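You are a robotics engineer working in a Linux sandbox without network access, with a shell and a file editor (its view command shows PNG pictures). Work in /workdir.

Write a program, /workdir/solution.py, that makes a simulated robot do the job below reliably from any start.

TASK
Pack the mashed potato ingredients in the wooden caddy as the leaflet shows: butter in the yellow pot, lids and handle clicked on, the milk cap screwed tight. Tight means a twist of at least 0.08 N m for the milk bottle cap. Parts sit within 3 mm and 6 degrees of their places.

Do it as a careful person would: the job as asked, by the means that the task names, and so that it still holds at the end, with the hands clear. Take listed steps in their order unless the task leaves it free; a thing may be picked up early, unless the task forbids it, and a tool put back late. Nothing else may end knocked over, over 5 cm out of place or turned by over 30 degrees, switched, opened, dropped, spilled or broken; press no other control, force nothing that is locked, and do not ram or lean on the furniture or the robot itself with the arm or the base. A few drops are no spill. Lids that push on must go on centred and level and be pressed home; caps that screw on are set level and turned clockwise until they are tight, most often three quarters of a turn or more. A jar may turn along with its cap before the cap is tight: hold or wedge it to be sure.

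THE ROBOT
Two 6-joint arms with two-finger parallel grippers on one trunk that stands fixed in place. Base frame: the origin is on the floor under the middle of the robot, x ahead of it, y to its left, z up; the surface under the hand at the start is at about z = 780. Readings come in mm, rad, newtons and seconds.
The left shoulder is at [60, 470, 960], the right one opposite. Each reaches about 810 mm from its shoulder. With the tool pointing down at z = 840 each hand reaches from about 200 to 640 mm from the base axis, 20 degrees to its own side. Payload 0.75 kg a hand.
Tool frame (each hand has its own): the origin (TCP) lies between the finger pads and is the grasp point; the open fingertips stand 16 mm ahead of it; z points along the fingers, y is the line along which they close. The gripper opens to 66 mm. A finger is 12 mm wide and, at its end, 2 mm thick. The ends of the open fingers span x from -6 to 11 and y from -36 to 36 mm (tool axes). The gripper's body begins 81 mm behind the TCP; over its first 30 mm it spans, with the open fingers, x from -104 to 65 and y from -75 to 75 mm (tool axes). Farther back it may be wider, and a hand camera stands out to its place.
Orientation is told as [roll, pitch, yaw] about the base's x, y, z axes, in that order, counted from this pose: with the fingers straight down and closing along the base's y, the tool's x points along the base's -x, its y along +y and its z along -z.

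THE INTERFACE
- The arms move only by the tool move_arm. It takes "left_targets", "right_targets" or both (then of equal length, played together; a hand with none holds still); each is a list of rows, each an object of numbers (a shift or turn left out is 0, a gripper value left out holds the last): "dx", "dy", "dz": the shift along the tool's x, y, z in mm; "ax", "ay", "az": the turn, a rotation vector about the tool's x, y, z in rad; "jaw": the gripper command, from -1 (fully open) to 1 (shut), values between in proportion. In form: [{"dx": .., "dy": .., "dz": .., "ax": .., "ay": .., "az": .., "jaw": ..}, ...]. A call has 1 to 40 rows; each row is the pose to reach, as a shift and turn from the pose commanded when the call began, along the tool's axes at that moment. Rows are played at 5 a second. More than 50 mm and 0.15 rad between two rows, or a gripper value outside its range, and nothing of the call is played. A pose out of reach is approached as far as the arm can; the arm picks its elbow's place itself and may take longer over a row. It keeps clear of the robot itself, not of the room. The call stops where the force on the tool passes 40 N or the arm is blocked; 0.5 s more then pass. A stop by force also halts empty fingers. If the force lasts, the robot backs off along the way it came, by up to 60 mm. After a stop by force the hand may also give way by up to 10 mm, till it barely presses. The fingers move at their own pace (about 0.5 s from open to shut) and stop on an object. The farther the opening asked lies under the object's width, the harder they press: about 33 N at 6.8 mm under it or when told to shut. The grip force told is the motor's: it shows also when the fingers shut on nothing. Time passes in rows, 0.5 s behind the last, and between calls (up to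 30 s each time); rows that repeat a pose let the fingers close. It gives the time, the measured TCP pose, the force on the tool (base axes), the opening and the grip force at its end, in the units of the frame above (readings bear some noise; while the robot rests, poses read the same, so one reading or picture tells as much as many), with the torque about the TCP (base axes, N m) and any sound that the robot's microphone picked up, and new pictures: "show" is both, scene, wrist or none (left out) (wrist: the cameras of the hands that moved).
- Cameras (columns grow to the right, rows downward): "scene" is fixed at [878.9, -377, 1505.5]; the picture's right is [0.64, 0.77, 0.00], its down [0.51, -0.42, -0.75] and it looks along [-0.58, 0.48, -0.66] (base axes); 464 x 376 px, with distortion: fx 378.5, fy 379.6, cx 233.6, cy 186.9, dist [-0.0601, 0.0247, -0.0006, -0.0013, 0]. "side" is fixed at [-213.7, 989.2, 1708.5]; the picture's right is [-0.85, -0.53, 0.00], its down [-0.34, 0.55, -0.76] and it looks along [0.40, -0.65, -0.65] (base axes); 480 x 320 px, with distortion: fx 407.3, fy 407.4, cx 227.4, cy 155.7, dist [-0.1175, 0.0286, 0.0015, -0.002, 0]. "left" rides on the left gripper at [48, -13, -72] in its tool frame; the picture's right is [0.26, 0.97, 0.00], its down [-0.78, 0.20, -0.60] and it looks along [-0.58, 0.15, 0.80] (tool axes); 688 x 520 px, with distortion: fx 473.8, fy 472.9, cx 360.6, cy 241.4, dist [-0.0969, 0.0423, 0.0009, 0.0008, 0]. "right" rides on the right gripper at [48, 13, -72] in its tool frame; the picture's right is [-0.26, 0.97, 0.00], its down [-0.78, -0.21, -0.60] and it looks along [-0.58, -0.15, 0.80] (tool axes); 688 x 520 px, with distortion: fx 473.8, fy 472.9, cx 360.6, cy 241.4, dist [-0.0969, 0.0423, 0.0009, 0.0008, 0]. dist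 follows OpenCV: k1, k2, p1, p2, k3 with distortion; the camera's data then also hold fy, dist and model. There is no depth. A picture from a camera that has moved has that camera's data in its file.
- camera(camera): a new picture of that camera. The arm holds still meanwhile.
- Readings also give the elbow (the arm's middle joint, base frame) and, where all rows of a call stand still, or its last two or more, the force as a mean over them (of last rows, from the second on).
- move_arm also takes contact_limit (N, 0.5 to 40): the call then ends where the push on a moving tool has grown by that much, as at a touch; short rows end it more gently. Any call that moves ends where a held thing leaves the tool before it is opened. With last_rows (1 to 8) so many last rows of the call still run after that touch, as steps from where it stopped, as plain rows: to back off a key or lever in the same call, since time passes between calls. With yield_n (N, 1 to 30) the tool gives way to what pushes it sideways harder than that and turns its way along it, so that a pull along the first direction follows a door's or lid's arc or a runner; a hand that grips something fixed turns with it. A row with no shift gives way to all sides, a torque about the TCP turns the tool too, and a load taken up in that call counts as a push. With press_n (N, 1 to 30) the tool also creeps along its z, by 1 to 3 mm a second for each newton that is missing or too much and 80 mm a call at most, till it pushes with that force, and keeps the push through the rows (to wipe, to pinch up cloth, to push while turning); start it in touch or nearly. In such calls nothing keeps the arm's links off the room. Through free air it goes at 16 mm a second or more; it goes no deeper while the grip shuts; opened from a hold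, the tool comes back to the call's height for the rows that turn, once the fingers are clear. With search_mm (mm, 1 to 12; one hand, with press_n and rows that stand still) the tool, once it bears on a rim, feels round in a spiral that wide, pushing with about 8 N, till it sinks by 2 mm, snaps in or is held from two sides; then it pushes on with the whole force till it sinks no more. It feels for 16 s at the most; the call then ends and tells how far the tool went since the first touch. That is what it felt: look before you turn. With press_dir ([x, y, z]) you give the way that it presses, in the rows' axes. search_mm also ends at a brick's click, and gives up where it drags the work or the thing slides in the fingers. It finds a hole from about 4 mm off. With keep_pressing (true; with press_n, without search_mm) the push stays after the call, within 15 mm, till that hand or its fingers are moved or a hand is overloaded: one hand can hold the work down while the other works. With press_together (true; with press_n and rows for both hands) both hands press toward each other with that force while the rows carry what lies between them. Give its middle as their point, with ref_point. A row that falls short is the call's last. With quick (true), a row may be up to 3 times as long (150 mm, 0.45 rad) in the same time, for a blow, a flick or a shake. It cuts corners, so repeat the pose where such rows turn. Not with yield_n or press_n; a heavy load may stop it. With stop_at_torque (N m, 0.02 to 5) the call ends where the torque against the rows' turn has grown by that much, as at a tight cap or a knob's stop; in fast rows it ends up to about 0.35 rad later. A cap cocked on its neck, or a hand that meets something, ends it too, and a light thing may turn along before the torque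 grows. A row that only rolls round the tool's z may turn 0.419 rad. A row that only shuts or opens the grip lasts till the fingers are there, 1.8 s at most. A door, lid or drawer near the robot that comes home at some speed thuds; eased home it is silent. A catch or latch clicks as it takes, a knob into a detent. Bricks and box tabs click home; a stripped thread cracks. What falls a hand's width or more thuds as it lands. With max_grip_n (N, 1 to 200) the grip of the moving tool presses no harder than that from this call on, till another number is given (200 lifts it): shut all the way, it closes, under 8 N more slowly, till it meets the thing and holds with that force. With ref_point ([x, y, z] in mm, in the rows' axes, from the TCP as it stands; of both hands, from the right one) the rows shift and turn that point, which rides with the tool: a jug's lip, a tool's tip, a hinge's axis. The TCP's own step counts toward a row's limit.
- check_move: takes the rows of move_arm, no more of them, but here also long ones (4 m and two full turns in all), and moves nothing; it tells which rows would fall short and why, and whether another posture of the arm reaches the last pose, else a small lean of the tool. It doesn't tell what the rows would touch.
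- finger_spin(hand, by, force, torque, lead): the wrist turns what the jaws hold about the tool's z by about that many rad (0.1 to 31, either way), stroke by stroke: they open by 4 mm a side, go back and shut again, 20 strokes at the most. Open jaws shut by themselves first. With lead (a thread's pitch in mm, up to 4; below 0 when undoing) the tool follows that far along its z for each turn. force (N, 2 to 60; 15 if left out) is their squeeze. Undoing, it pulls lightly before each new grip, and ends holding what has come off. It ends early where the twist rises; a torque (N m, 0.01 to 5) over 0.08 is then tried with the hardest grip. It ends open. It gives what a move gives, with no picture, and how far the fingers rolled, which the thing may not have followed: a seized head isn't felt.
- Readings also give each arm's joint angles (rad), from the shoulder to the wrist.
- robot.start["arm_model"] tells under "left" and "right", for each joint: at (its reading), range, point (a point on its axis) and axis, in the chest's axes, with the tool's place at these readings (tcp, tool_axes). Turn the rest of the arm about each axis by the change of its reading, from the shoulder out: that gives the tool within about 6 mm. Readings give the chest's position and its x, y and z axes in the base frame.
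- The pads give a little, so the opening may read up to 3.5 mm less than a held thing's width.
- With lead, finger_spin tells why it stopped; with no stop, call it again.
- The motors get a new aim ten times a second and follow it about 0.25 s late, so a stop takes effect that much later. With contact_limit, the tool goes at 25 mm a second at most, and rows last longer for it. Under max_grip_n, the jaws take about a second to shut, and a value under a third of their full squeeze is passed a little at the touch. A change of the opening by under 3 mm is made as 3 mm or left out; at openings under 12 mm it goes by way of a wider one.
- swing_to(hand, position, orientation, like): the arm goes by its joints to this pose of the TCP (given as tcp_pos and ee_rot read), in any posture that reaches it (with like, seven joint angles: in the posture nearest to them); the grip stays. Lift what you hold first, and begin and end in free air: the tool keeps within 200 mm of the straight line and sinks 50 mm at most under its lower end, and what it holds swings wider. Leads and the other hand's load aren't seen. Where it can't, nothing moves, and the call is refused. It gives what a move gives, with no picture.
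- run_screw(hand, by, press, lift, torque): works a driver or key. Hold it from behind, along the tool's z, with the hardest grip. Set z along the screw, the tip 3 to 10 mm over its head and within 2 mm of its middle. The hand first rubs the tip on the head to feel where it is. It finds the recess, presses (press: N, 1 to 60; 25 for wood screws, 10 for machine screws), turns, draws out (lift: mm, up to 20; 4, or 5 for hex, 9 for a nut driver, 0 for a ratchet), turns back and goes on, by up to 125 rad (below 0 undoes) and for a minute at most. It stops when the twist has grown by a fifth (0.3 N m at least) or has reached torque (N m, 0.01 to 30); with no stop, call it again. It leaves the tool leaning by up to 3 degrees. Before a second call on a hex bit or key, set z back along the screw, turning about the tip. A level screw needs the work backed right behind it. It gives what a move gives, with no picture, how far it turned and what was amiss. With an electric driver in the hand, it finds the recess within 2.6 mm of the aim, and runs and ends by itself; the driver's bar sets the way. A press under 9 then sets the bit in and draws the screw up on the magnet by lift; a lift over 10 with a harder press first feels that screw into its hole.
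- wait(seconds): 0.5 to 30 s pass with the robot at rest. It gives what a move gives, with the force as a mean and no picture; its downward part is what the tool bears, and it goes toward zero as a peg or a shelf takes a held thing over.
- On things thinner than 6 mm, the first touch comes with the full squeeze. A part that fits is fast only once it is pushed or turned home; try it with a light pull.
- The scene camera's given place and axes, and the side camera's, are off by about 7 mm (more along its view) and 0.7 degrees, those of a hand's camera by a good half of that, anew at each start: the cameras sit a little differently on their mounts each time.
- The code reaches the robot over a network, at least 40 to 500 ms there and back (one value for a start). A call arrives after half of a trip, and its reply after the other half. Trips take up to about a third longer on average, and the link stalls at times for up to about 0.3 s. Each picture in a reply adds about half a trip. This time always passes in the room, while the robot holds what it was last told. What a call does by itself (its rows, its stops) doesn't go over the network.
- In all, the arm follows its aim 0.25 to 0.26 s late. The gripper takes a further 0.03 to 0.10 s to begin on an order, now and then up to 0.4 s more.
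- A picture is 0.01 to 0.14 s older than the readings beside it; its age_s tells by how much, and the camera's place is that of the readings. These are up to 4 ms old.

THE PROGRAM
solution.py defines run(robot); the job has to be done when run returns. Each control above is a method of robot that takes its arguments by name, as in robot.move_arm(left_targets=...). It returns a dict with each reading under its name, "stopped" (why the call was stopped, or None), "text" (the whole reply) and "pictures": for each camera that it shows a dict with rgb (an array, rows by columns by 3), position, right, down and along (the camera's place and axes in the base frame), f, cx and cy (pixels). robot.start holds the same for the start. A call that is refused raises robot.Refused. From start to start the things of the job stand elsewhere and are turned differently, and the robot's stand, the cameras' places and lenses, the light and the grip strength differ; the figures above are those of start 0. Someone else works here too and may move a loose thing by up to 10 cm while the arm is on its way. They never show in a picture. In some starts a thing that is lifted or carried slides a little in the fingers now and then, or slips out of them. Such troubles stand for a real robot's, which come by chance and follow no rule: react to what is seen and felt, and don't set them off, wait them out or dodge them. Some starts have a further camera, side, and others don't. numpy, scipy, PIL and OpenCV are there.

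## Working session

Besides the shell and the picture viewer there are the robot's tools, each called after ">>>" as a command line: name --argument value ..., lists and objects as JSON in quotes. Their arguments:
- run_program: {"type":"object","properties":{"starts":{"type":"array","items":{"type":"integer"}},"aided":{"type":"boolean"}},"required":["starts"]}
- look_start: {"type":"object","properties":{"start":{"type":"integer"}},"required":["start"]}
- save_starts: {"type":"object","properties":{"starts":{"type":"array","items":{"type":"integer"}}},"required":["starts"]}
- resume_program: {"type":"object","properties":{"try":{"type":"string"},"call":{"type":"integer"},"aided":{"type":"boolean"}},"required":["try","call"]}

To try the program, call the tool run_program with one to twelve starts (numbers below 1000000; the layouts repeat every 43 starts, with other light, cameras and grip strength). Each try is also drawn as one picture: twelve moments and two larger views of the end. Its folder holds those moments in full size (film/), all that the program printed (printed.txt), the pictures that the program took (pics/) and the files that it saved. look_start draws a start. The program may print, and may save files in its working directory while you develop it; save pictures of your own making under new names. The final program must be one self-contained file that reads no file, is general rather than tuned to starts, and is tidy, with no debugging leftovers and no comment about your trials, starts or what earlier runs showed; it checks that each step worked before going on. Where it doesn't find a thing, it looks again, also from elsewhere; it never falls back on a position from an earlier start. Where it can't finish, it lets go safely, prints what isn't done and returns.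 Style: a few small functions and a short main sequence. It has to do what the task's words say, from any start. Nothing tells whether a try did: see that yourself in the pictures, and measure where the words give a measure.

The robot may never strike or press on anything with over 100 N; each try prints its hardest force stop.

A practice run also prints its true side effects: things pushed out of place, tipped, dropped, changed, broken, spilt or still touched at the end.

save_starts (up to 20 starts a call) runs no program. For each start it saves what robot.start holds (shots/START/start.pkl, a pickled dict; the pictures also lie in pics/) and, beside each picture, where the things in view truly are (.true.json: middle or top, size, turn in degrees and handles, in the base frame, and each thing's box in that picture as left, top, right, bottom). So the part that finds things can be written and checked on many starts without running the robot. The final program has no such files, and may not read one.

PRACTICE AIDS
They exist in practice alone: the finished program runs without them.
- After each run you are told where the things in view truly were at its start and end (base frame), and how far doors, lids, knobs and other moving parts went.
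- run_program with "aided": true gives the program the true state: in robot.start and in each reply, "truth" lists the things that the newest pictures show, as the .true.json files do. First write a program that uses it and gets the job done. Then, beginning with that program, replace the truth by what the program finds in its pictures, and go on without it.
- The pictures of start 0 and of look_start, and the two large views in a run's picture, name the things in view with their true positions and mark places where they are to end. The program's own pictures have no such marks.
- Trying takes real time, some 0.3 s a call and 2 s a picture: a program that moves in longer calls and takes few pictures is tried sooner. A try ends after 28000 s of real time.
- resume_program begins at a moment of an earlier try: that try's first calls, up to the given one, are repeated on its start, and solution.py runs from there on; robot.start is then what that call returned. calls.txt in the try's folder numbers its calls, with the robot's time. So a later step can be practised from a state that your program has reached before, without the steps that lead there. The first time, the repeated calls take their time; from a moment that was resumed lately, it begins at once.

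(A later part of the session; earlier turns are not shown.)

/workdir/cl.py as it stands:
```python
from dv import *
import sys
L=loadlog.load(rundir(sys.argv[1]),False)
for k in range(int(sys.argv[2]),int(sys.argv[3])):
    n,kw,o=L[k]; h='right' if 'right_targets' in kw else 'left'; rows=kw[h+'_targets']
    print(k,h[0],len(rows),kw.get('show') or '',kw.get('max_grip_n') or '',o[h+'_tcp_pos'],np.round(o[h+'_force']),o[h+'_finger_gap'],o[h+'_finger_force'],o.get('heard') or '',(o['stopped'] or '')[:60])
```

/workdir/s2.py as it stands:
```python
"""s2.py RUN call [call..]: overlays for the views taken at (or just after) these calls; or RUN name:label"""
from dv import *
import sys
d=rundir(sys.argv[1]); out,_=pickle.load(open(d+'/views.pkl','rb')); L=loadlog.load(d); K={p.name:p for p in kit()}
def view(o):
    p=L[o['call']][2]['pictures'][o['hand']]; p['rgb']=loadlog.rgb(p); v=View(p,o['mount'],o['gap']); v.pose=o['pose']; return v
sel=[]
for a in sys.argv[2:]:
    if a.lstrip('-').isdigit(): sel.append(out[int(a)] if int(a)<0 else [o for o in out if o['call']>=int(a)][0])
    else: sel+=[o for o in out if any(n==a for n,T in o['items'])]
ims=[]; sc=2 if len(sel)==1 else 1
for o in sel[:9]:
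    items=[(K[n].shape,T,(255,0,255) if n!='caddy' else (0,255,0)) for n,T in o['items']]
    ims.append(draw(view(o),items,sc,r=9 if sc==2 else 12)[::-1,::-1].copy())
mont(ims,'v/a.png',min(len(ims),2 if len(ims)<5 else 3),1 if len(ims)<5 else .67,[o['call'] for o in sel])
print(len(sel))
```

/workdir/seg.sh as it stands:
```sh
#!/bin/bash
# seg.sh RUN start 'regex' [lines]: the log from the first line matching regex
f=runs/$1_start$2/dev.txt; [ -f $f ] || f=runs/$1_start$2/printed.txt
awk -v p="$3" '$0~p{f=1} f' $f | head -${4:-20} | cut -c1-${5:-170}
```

```bash
cd /workdir && python3 cl.py 044_start51 534 542; python3 s2.py 044_start51 531 543 544 545;  grep -n -A60 '^pepper right' runs/044_start61/dev.txt | cut -c1-130 | head -70
```

```text
534 r 3  200 [559.6, -116.2, 846.2] [1. 1. 0.] 26.5 33.2  
535 r 9   [559.4, -117.0, 861.9] [ 4.  3. -1.] 26.5 33.0  
536 r 23   [554.3, -121.2, 954.1] [-0.  0. -2.] 0.0 25.7  stopped in row 5 (right hand): the held thing left the tool;
537 r 3   [554.2, -121.2, 956.9] [-3. -2. -2.] 65.9 0.1  
538 r 12   [365.0, -43.6, 989.4] [4. 4. 2.] 65.9 0.1  
539 r 1 wrist  [364.8, -44.0, 988.7] [3. 5. 1.] 65.9 0.1  
540 r 3   [364.8, -44.1, 988.7] [4. 4. 2.] 65.9 0.0  
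541 r 13   [437.8, -124.9, 1012.3] [3. 2. 1.] 65.9 0.0  
4
278:pepper right True cost 1.51 tilt 50 t1405 call 557
279-    spot pepper q0.78 n84 [0.6 -2.4 -0.7 3.4 0.0 0.4]
280-    grip [0.3 1.0 -0.9 -0.2 -0.1 -0.2] F [1.2 0.3 0.8] gap 26.5 
281-    track caddy q0.67 n241 [1.2 1.0 0.2 0.4 0.0 0.1]
282-    held pepper q0.87 n63 [-1.5 5.7 0.2 6.4 1.7 0.0]
283-    at 46 [1.8 3.5 55.9 1.0 -0.4 0.0] F [2.6 1.6 6.2] gap 26.5 
284-    at 17 [0.9 -6.5 9.8 -1.0 -0.2 0.0] F [2.2 -2.0 -0.2] gap 26.5 
285-    track caddy q0.73 n110 [-0.4 7.0 0.1 -0.2 0.0 -1.0]
286-    held pepper q0.32 n63 [-0.3 0.7 -0.9 0.2 0.1 0.0]
287-    held pepper q0.32 n63 [-1.7 3.9 -1.2 4.2 2.0 0.1]
288-    held pepper q0.52 n69 [-2.9 -0.2 12.8 -3.4 -0.8 0.2]
289-    at 14 [0.3 1.3 14.0 0.3 -0.2 -0.0] F [0.2 -3.4 1.2] gap 26.5 
290-    at -1 [2.0 3.4 11.5 1.2 -0.6 -0.0] F [-0.9 -3.8 11.3] gap 26.5 
291-    at 22 [-3.2 0.4 14.2 -1.1 -0.0 0.0] F [0.4 -0.3 -0.9] gap 26.5 
292-    track caddy q0.27 n91 [-3.2 3.1 0.9 -0.0 -0.0 -0.5]
293-    track caddy q0.78 n78 [1.0 14.8 -0.0 0.0 -0.1 -2.0]
294-    held pepper q0.47 n76 [0.4 -0.6 2.6 1.2 -0.1 -0.1]
295-    held pepper q0.54 n69 [0.9 -2.3 -4.5 -3.1 -0.6 0.0]
296-    held pepper q0.48 n75 [0.7 -1.4 2.6 1.3 -0.4 -0.1]
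297-    at 14 [-1.2 1.8 18.3 0.5 0.1 0.0] F [-2.8 -2.9 -0.4] gap 26.5 
298-    at -1 [3.3 1.7 7.7 0.8 -0.6 0.0] F [0.0 -1.8 4.3] gap 26.5 
299-    at 22 [0.5 1.7 22.1 0.1 -0.2 0.0] F [1.2 0.2 -1.2] gap 26.5 
300-    track caddy q0.38 n150 [0.3 2.8 1.0 -0.0 0.1 -1.7]
301-    track caddy q0.69 n133 [0.9 13.5 0.9 0.1 0.2 -1.2]
302-    held pepper q0.55 n68 [-0.2 -1.4 0.2 -0.2 0.2 0.1]
303-    held pepper q0.57 n67 [-0.2 -2.0 0.2 -0.2 0.2 0.1]
304-    held pepper q0.58 n66 [-0.2 -1.9 0.2 -0.1 0.2 0.1]
305-    at 14 [0.1 0.5 13.3 -0.0 0.0 0.0] F [-1.3 -4.1 0.3] gap 26.5 
306-    at -1 [1.0 3.9 6.5 1.0 0.0 -0.0] F [-1.4 -6.0 8.9] gap 26.5 
307-    at 22 [-2.2 -0.9 14.3 -0.9 0.1 0.0] F [-2.1 -1.1 -2.0] gap 26.5 
308-    track caddy q0.28 n105 [-3.2 1.7 0.4 -0.2 -0.1 -0.4]
309-    track caddy q0.69 n84 [0.9 16.0 -0.1 0.1 -0.1 -2.1]
310-    held pepper q0.48 n69 [-0.1 0.3 1.3 0.8 -0.1 -0.1]
311-    held pepper q0.46 n70 [0.1 1.1 1.3 0.9 -0.2 -0.1]
312-    held pepper q0.51 n73 [0.2 4.6 1.3 0.9 -0.2 -0.2]
313-    at 14 [-0.4 -0.6 13.6 -0.1 -0.0 0.0] F [-0.5 -3.1 -1.0] gap 26.5 
314-    at -1 [-2.7 6.6 8.1 1.3 0.3 0.0] F [-1.3 1.6 7.1] gap 26.5 
315-    at 22 [5.5 -5.3 16.4 -0.7 -0.6 0.0] F [2.0 0.8 0.3] gap 26.5 
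316-    track caddy q0.34 n135 [2.3 -0.4 -0.3 -0.1 -0.1 -1.2]
317-    track caddy q0.67 n112 [4.1 12.8 0.1 -0.0 0.1 -2.1]
318-    held pepper q0.49 n76 [-0.3 0.8 2.3 1.3 0.3 0.0]
319-    held pepper q0.48 n76 [0.6 -1.2 2.3 1.3 0.4 -0.0]
320-    held pepper q0.61 n72 [5.4 -2.9 2.3 1.4 0.1 -1.0]
321-    at 14 [-0.1 0.8 14.3 0.1 -0.0 -0.0] F [-1.6 -4.3 -1.6] gap 26.5 
322-    at -1 [-0.1 4.5 9.5 1.5 0.1 -0.0] F [-3.6 -4.9 7.8] gap 26.5 
323-    at 22 [0.4 -1.5 16.2 -1.0 -0.6 0.0] F [-2.6 -2.9 -1.9] gap 26.5 
324-Trying again: the pepper does not settle
325-    at 8 [2.3 -0.4 9.2 0.2 -0.4 0.0] F [1.6 1.5 -0.7] gap 26.5 
326-    at 0 [2.6 0.9 4.0 0.1 -0.6 -0.0] F [0.6 1.5 1.6] gap 26.5 
327-    track caddy q0.37 n494 [-1.0 -1.3 -1.7 -0.1 0.0 -1.9]
328-    track caddy q0.64 n536 [2.0 15.2 -2.1 -0.0 0.0 -1.9]
329:pepper right True cost 0.25 tilt 20 t1654 call 648
330-    spot pepper q0.12 n99 [-2.5 5.6 1.3 -0.1 -0.0 0.0]
331-    spot pepper q0.12 n81 [-1.0 2.0 0.3 -0.0 -0.0 -0.0]
332-Trying again: the pepper is not where it was, or out of reach
333-    track caddy q0.73 n516 [-0.0 0.0 -0.0 -0.1 0.0 -0.0]
334-    seek pepper 0.65 [-12.0 -121.8 13.6 89.6]
335:pepper right True cost 1.51 tilt 45 t1683 call 663
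336-    spot pepper q0.72 n84 [-0.6 -0.3 -0.4 0.0 -0.4 -0.1]
337-    grip [-0.4 -0.4 0.6 -0.1 -0.2 -0.1] F [-0.2 -0.2 -0.2] gap 26.5 
338-    track caddy q0.71 n262 [-0.1 -0.2 1.4 0.0 -0.0 -0.1]
339-    held pepper q0.89 n65 [-0.1 0.4 -0.1 0.2 0.2 0.1]
340-    at 46 [-1.3 -0.3 45.3 0.3 0.1 -0.0] F [-2.0 -1.7 -1.6] gap 26.5 
341-    at 17 [-0.7 -1.4 12.7 -0.6 0.4 0.0] F [-1.7 -2.4 -0.3] gap 26.5 
342-    track caddy q0.70 n142 [0.3 -0.3 -0.1 -0.0 0.1 -0.2]
343-    held pepper q0.88 n66 [-0.1 -1.2 0.1 -0.4 0.1 0.0]
344-    at 14 [0.1 -0.1 13.5 0.0 -0.0 0.0] F [0.0 0.5 -1.1] gap 26.5 
345-    at -1 [0.5 0.6 -0.8 0.2 0.2 -0.0] F [1.5 -1.4 1.7] gap 26.5 
346-    track caddy q0.67 n340 [-0.4 -0.6 0.2 -0.1 -0.2 0.4]
347-    spot pepper q0.79 n69 [-0.1 -0.5 -0.3 -0.1 0.0 -0.0]
```

View /workdir/v/a.png

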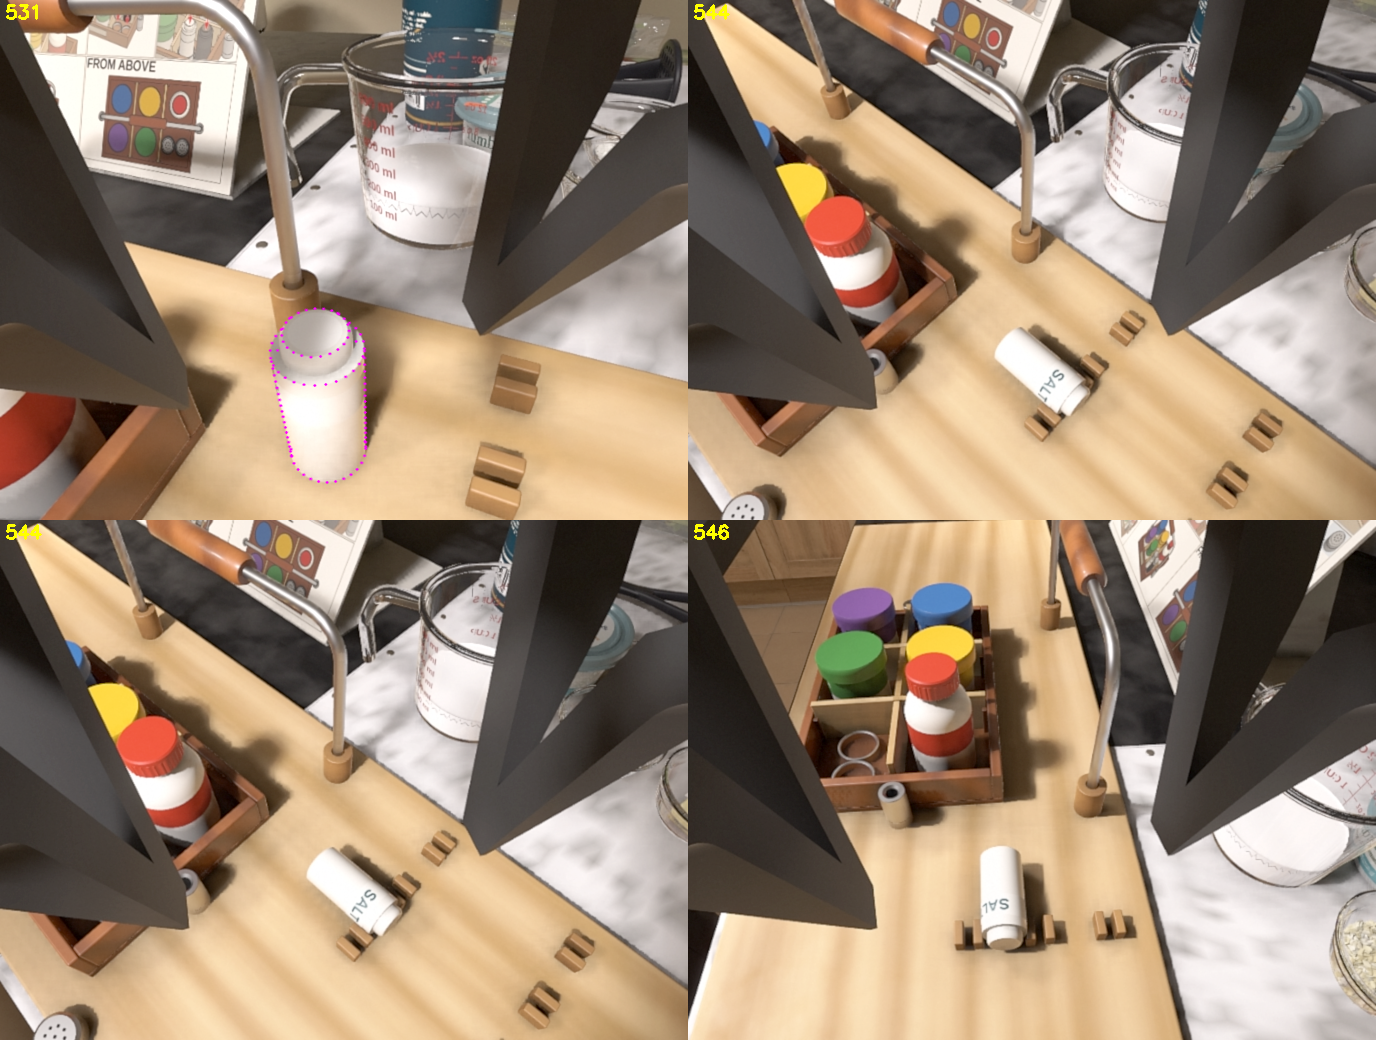

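```bash
cd /workdir && ./seg.sh 044 61 '^pepper top' 200 140 | grep -v "^    press\|TRUE" | cut -c1-110 | head -150
```

```text
pepper top right True cost 0.52 tilt 20 t1807 call 712
    spot pepper top q0.67 n80 [0.9 -0.7 -0.0 0.0 -0.0 -0.0]
    grip [0.1 0.3 -1.0 -0.1 0.1 0.1] F [-1.1 0.5 0.6] gap 27.3 
    track caddy q0.69 n235 [-0.3 -0.1 0.5 0.0 -0.0 0.0]
    held pepper top q0.89 n68 [-0.5 -0.7 0.8 0.2 -0.4 -0.0]
    spot pepper q0.79 n59 [0.1 0.6 0.1 -0.2 0.0 0.0]
    at 11 [0.1 0.3 12.5 0.1 -0.1 0.0] F [-2.0 -3.5 -1.7] gap 27.3 
    at 0 [0.9 1.2 1.1 0.1 -0.2 -0.0] F [-0.3 1.2 1.8] gap 27.3 
    track caddy q0.74 n275 [-0.0 -0.1 -0.2 0.1 0.2 0.0]
    spot pepper top q0.86 n80 [-0.8 -0.5 0.1 -0.0 -0.1 -0.0]
    off pepper top [0.2 0.9 -0.1]
    track caddy q0.74 n440 [1.0 -0.5 0.1 0.0 -0.4 -0.1]
    spot yellow lid q0.68 n77 [-0.3 -1.7 -0.0 0.0 -0.1 0.0]
    off yellow lid [-1.4 -0.7 0.8]
    track caddy q0.74 n583 [0.1 0.4 -0.8 -0.1 -0.1 0.1]
    spot green lid q0.79 n78 [-0.6 -1.5 -0.2 0.0 -0.0 0.0]
    off green lid [-1.5 -0.9 0.7]
    track caddy q0.70 n390 [-0.2 -0.4 0.5 -0.1 0.4 -0.1]
    spot blue lid q0.75 n78 [-1.6 -1.3 0.1 -0.0 -0.1 0.0]
    off blue lid [-2.9 -0.8 0.3]
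    track caddy q0.67 n163 [0.1 -0.2 -0.0 0.0 -0.2 -0.0]
    spot blue lid q0.91 n77 [0.2 -0.1 -0.2 -0.1 -0.0 -0.0]
    grip [0.9 -0.0 0.9 0.1 0.1 0.3] F [3.2 -2.0 2.3] gap 55.4 
    at 2 [0.1 0.4 2.9 -0.0 0.1 -0.0] F [0.0 0.0 -0.7] gap 55.4 
    track caddy q0.70 n183 [0.3 -0.1 -0.4 0.0 0.0 0.2]
    spot blue lid q0.68 n72 [-0.5 -0.2 -0.1 -0.1 -0.1 0.0]
    off blue lid [-0.4 0.1 2.8]
    track caddy q0.70 n186 [0.1 -0.2 -0.1 -0.0 0.0 0.1]
    spot purple lid q0.56 n21 [3.0 -19.5 0.0 0.0 0.0 -0.0]
    track caddy q0.81 n469 [-0.3 1.1 0.2 0.2 0.0 -0.2]
    spot purple lid q0.81 n78 [-1.6 -0.9 0.1 -0.1 -0.1 0.0]
    off purple lid [-2.0 -1.3 0.1]
    track caddy q0.74 n275 [0.2 -0.1 0.1 -0.1 -0.1 0.0]
    spot purple lid q0.87 n77 [0.3 -0.2 -0.1 -0.1 -0.0 0.0]
    grip [-0.2 0.3 -0.6 0.1 0.0 -0.3] F [-0.4 0.2 0.0] gap 54.8 
    at 2 [0.4 -0.1 0.0 -0.2 -0.2 0.0] F [2.8 -3.2 0.6] gap 54.8 
    track caddy q0.74 n274 [-0.3 -0.0 0.0 0.1 0.2 0.1]
    spot purple lid q0.92 n70 [0.2 -0.2 -0.3 0.0 -0.0 0.0]
    off purple lid [0.5 -0.3 -0.2]
    track caddy q0.68 n408 [-0.6 -0.3 -0.0 -0.3 0.2 -0.1]
    spot milk cap q0.83 n58 [-0.3 -1.6 -0.0 0.0 -0.0 0.0]
    off milk cap [0.6 -3.2 0.0]
    track caddy q0.96 n82 [0.6 0.2 0.2 0.1 -0.2 -0.3]
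    spot milk cap q0.97 n58 [0.3 -0.4 -0.1 0.0 0.0 -0.0]
    grip [-0.3 -0.6 -2.2 0.2 0.1 0.1] F [0.4 -1.0 1.6] gap 34.0 
    at 2 [-0.4 -0.7 -0.3 -0.0 -0.0 -0.0] F [-0.5 -0.4 2.2] gap 34.0 
    track caddy q0.90 n61 [0.2 -0.3 0.1 -0.0 0.1 0.0]
    spot milk cap q0.97 n56 [-0.3 -0.8 0.1 -0.0 -0.0 0.0]
    off milk cap [-0.7 -1.4 -0.2]
    track caddy q0.92 n62 [-0.1 0.0 -0.0 0.0 -0.0 0.0]
    spot salt top q0.00 n0 [0.0 0.0 0.0 0.0 0.0 0.0]
    track caddy q0.73 n502 [-0.7 0.5 -0.3 -0.2 0.0 0.2]
    spot salt top q0.75 n79 [0.3 0.2 0.1 0.0 -0.1 -0.0]
    off salt top [0.4 0.2 0.4]
    track caddy q0.72 n513 [0.2 -0.0 0.7 0.0 -0.0 0.0]
    spot pepper top q0.75 n79 [0.2 -0.3 0.1 -0.0 -0.0 -0.0]
    off pepper top [0.4 0.6 -0.0]
handle left True cost 1.55 tilt 41 t1999 call 804
    spot handle q0.66 n177 [-0.3 -1.7 2.3 0.0 0.0 0.0]
    grip [1.1 -1.2 -0.4 -0.0 0.1 -0.2] F [-2.3 1.9 -0.2] gap 18.9 
    track caddy q0.71 n538 [0.3 0.5 -0.6 -0.0 0.2 -0.0]
    track caddy q0.72 n512 [0.0 -0.8 -0.1 0.0 -0.2 -0.0]
    held handle q0.64 n615 [2.3 -0.9 -2.1 -1.3 -0.5 -0.2]
    held handle q0.64 n615 [2.3 -0.8 -2.2 -1.3 -0.4 -0.2]
    held handle q0.65 n615 [2.2 -0.9 -2.2 -1.4 -0.4 -0.2]
   ends [ 0.4 -3.3 36.3] [ 0.4 -0.8 41.7]
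    track caddy q0.69 n461 [-0.2 0.8 -0.4 0.2 0.1 0.0]
    track caddy q0.66 n543 [0.6 0.2 0.2 -0.1 -0.0 -0.1]
    held handle q0.60 n519 [0.6 -0.5 0.9 -0.4 -0.3 -0.2]
    held handle q0.60 n518 [0.6 -0.5 0.9 -0.4 -0.3 -0.2]
    held handle q0.60 n520 [0.6 -0.5 0.9 -0.4 -0.3 -0.2]
   ends [ 0.4  0.2 12.8] [ 0.9  0.5 28.4]
    track caddy q0.70 n537 [-0.3 -0.1 0.1 -0.0 -0.0 -0.0]
    track caddy q0.77 n507 [0.3 -0.7 -0.2 -0.0 -0.2 -0.0]
    held handle q0.69 n595 [-0.6 -2.4 -1.1 -0.8 0.3 -0.2]
    held handle q0.69 n595 [-0.6 -2.4 -1.1 -0.8 0.3 -0.2]
    held handle q0.69 n595 [-0.6 -2.4 -1.1 -0.8 0.3 -0.2]
   ends [-1.5 -1.   9.5] [-1.4 -0.7 12.7]
    track caddy q0.74 n504 [-0.1 0.2 0.4 0.0 -0.1 -0.1]
    track caddy q0.73 n497 [-0.0 0.2 0.3 0.0 -0.1 0.0]
    held handle q0.72 n588 [-1.4 -1.7 0.5 -0.5 0.4 -0.4]
   ends [-2.5 -0.4  0.6] [-2.4  1.5  3.5]
    track caddy q0.43 n252 [-4.0 1.7 0.3 0.2 -0.0 -1.7]
    track caddy q0.58 n326 [-3.7 14.3 0.6 -0.1 -0.0 -1.9]
    held handle q0.33 n181 [-4.9 2.9 2.2 0.6 1.2 0.2]
    held handle q0.60 n198 [-8.3 10.6 5.5 2.4 2.2 -3.1]
    held handle q0.68 n223 [-11.7 1.3 10.2 0.1 2.3 -5.8]
    track caddy q0.65 n334 [-4.1 -0.4 -0.9 0.1 0.1 -0.6]
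    spot yellow lid q0.66 n68 [-0.7 -0.5 -0.2 0.2 0.0 -0.0]
    off yellow lid [-2.0 -1.4 0.6]
    track caddy q0.76 n570 [-0.0 -5.6 -0.0 -0.2 -0.1 0.1]
    spot green lid q0.84 n78 [0.4 5.6 -0.1 -0.0 -0.0 -0.0]
    off green lid [-1.0 4.4 0.6]
    track caddy q0.78 n312 [0.7 -0.0 0.1 0.1 -0.3 0.0]
    spot green lid q0.79 n78 [0.4 -0.3 -0.2 0.0 -0.2 -0.0]
    grip [-1.0 -0.1 -2.4 0.2 0.0 -0.1] F [-4.4 4.3 -1.1] gap 54.5 
    at 2 [-0.2 0.6 0.9 0.1 -0.3 -0.0] F [-3.0 4.2 -1.5] gap 54.5 
    track caddy q0.75 n245 [0.1 -0.4 0.2 -0.0 0.0 0.1]
    spot green lid q0.79 n72 [-0.0 0.2 -0.4 0.0 -0.0 0.0]
    off green lid [-0.3 0.9 0.5]
    track caddy q0.73 n378 [-0.9 0.3 -0.6 -0.2 0.5 -0.3]
    spot blue lid q0.80 n77 [-0.0 6.5 -0.2 0.0 -0.0 -0.0]
    off blue lid [-0.4 6.6 2.7]
    track caddy q0.72 n223 [0.7 1.1 0.4 0.1 -0.3 0.3]
    spot blue lid q0.77 n58 [2.2 0.2 -0.2 -0.0 -0.1 -0.0]
    grip [0.5 -0.6 0.3 -0.1 -0.1 0.0] F [2.7 -1.9 -0.1] gap 54.8 
    at 2 [0.2 0.1 2.5 0.1 0.1 -0.0] F [-3.6 3.0 -0.8] gap 54.8 
    track caddy q0.69 n182 [0.1 0.4 0.3 0.2 0.1 -0.1]
    spot blue lid q0.65 n65 [-0.2 1.4 -0.0 -0.0 -0.1 0.0]
    off blue lid [0.0 1.5 2.5]
    track caddy q0.68 n186 [0.1 0.1 0.1 -0.0 -0.0 0.0]
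    spot purple lid q0.69 n64 [2.4 5.6 0.2 -0.0 0.3 0.0]
    off purple lid [3.0 5.4 -0.0]
    track caddy q0.78 n172 [1.4 -1.3 -1.0 -0.0 -0.2 0.0]
    spot purple lid q0.66 n78 [-1.3 0.3 0.2 0.0 -0.3 0.0]
    grip [-1.0 0.8 -1.3 0.0 0.0 0.0] F [1.2 -0.8 0.6] gap 54.8 
    at 2 [-0.1 0.3 1.6 -0.2 0.0 -0.0] F [-1.8 1.6 -0.1] gap 54.8 
    track caddy q0.74 n184 [-0.0 -0.2 0.4 -0.1 0.1 0.1]
    spot purple lid q0.71 n71 [0.0 -0.0 -0.4 0.0 0.0 0.0]
    off purple lid [-0.1 0.3 1.2]
    track caddy q0.65 n443 [-2.0 0.3 0.5 -0.2 0.3 -0.2]
    spot milk cap q0.83 n54 [-1.2 5.1 0.1 0.1 -0.1 -0.0]
    off milk cap [-1.6 3.6 -0.1]
Trying again: the milk cap is not where it was, or out of reach
    track caddy q0.73 n570 [-0.1 -0.0 0.0 0.1 -0.1 0.0]
    track caddy q0.65 n441 [0.0 -0.1 -0.2 0.1 0.2 -0.0]
    spot milk cap q0.82 n46 [-0.2 0.2 0.1 0.1 -0.1 0.0]
    off milk cap [-1.8 3.7 -0.0]
Trying again: the milk cap is not where it was, or out of reach
    track caddy q0.73 n571 [-0.4 0.4 0.3 -0.1 -0.2 0.0]
    track caddy q0.67 n438 [0.1 -0.6 -0.2 0.0 0.2 -0.0]
    spot milk cap q0.88 n43 [0.0 -0.0 0.1 0.1 -0.1 0.0]
    off milk cap [-1.8 3.7 0.1]
Trying again: the milk cap is not where it was, or out of reach
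    track caddy q0.73 n575 [-0.4 0.4 -0.0 -0.0 -0.2 0.1]
    track caddy q0.65 n437 [0.0 -0.2 0.2 0.1 0.3 0.0]
    spot milk cap q0.86 n44 [-0.1 0.0 0.1 0.1 -0.1 0.0]
    off milk cap [-1.9 3.7 0.2]
Trying again: the milk cap is not where it was, or out of reach
    track caddy q0.73 n581 [-0.2 0.4 -0.2 -0.1 -0.2 -0.1]
    track caddy q0.69 n393 [0.0 -0.6 -0.0 -0.2 -0.5 -0.1]
    spot milk cap q0.89 n59 [1.1 -0.7 0.0 0.0 -0.1 -0.0]
    off milk cap [-0.8 3.1 0.2]
Trying again: the milk cap is not where it was, or out of reach
    track caddy q0.72 n583 [0.7 0.4 0.3 0.1 0.4 0.1]
    track caddy q0.65 n439 [-0.1 -0.2 -0.3 0.1 0.2 -0.1]
    spot milk cap q0.83 n48 [-1.2 0.6 0.1 0.1 -0.1 0.0]
    off milk cap [-1.9 3.7 0.3]
Trying again: the milk cap is not where it was, or out of reach
    track caddy q0.73 n574 [0.1 0.2 0.1 -0.0 -0.3 0.1]
```

```bash
cd /workdir && ls && wc -l src/*.py
```

```text
__pycache__
acc.py
acc2.py
an2.py
an3.py
ba.py
ba009.pkl
bi.pkl
bi.py
bi2.py
bi3.py
bu.py
build.sh
ca.py
cad.py
cad0.pkl
cad1.pkl
cb.py
cc.pkl
cc.py
cc2.py
ck.py
cl.py
col.py
cov.py
cs.py
devlog.py
dv.py
e.py
e1.py
e2.py
e_.py
eng.py
explore.py
fi.py
final.sh
fing.pkl
fing.py
fing2.py
fp.py
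fr.py
hw.py
hw2.py
id.py
kerr.pkl
kerr.py
kfit.py
kin0.py
lg.sh
lib.py
loadlog.py
m1.py
m2.py
m3.py
mem.log
mont.py
mt.pkl
mt.py
mt2.py
mt3.py
off.py
p2.py
p3.py
p4.py
p5.py
pics
pl.py
plot.py
q1.py
q2.py
q3.py
rc.py
rp.py
runs
s1.py
s2.py
seg.sh
shots
sl.py
sl2.pkl
sl2.py
sl3.py
sl4.py
sn.py
solution.py
sp.py
sp2.py
sp3.py
src
st.py
start0
t_a.py
t_b.py
t_c.py
t_d.py
t_e.py
t_h.py
t_id.py
t_k.py
t_survey.py
t_tmp.py
t_trim.py
tr.py
tri.py
v
z1.py
  239 src/a_geom.py
  229 src/b_model.py
  201 src/c_view.py
  217 src/d_arm.py
  182 src/e_find.py
  174 src/f_move.py
   58 src/g_survey.py
   90 src/h_grip.py
  173 src/i_carry.py
  199 src/j_fit.py
  158 src/k_pack.py
 1920 total
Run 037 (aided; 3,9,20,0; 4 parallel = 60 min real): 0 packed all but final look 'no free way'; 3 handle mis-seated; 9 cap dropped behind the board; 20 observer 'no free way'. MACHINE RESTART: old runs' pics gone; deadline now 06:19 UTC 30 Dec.
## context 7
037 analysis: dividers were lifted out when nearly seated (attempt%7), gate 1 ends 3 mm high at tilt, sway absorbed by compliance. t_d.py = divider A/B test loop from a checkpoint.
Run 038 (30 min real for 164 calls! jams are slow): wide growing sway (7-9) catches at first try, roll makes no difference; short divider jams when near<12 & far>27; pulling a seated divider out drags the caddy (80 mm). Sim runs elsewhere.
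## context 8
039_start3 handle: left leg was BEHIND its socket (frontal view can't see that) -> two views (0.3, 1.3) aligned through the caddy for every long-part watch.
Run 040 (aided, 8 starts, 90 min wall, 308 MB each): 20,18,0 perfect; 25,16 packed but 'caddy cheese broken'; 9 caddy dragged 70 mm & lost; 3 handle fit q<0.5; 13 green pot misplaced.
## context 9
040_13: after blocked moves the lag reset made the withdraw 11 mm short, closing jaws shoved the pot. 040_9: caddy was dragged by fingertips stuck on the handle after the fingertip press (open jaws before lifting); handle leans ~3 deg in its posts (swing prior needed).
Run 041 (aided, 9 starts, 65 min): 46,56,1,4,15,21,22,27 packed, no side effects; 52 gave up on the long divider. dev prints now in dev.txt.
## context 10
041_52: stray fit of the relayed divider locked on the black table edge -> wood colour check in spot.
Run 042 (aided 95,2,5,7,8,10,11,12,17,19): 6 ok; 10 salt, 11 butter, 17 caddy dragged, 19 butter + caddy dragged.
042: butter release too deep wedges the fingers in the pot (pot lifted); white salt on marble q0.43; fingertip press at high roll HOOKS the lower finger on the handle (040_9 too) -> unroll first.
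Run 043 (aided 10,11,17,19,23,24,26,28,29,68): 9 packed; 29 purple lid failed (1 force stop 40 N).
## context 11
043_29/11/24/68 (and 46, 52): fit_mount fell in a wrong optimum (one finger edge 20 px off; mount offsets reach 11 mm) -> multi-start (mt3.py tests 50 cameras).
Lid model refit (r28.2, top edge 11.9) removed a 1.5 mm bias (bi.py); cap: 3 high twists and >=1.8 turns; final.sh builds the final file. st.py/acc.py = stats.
```

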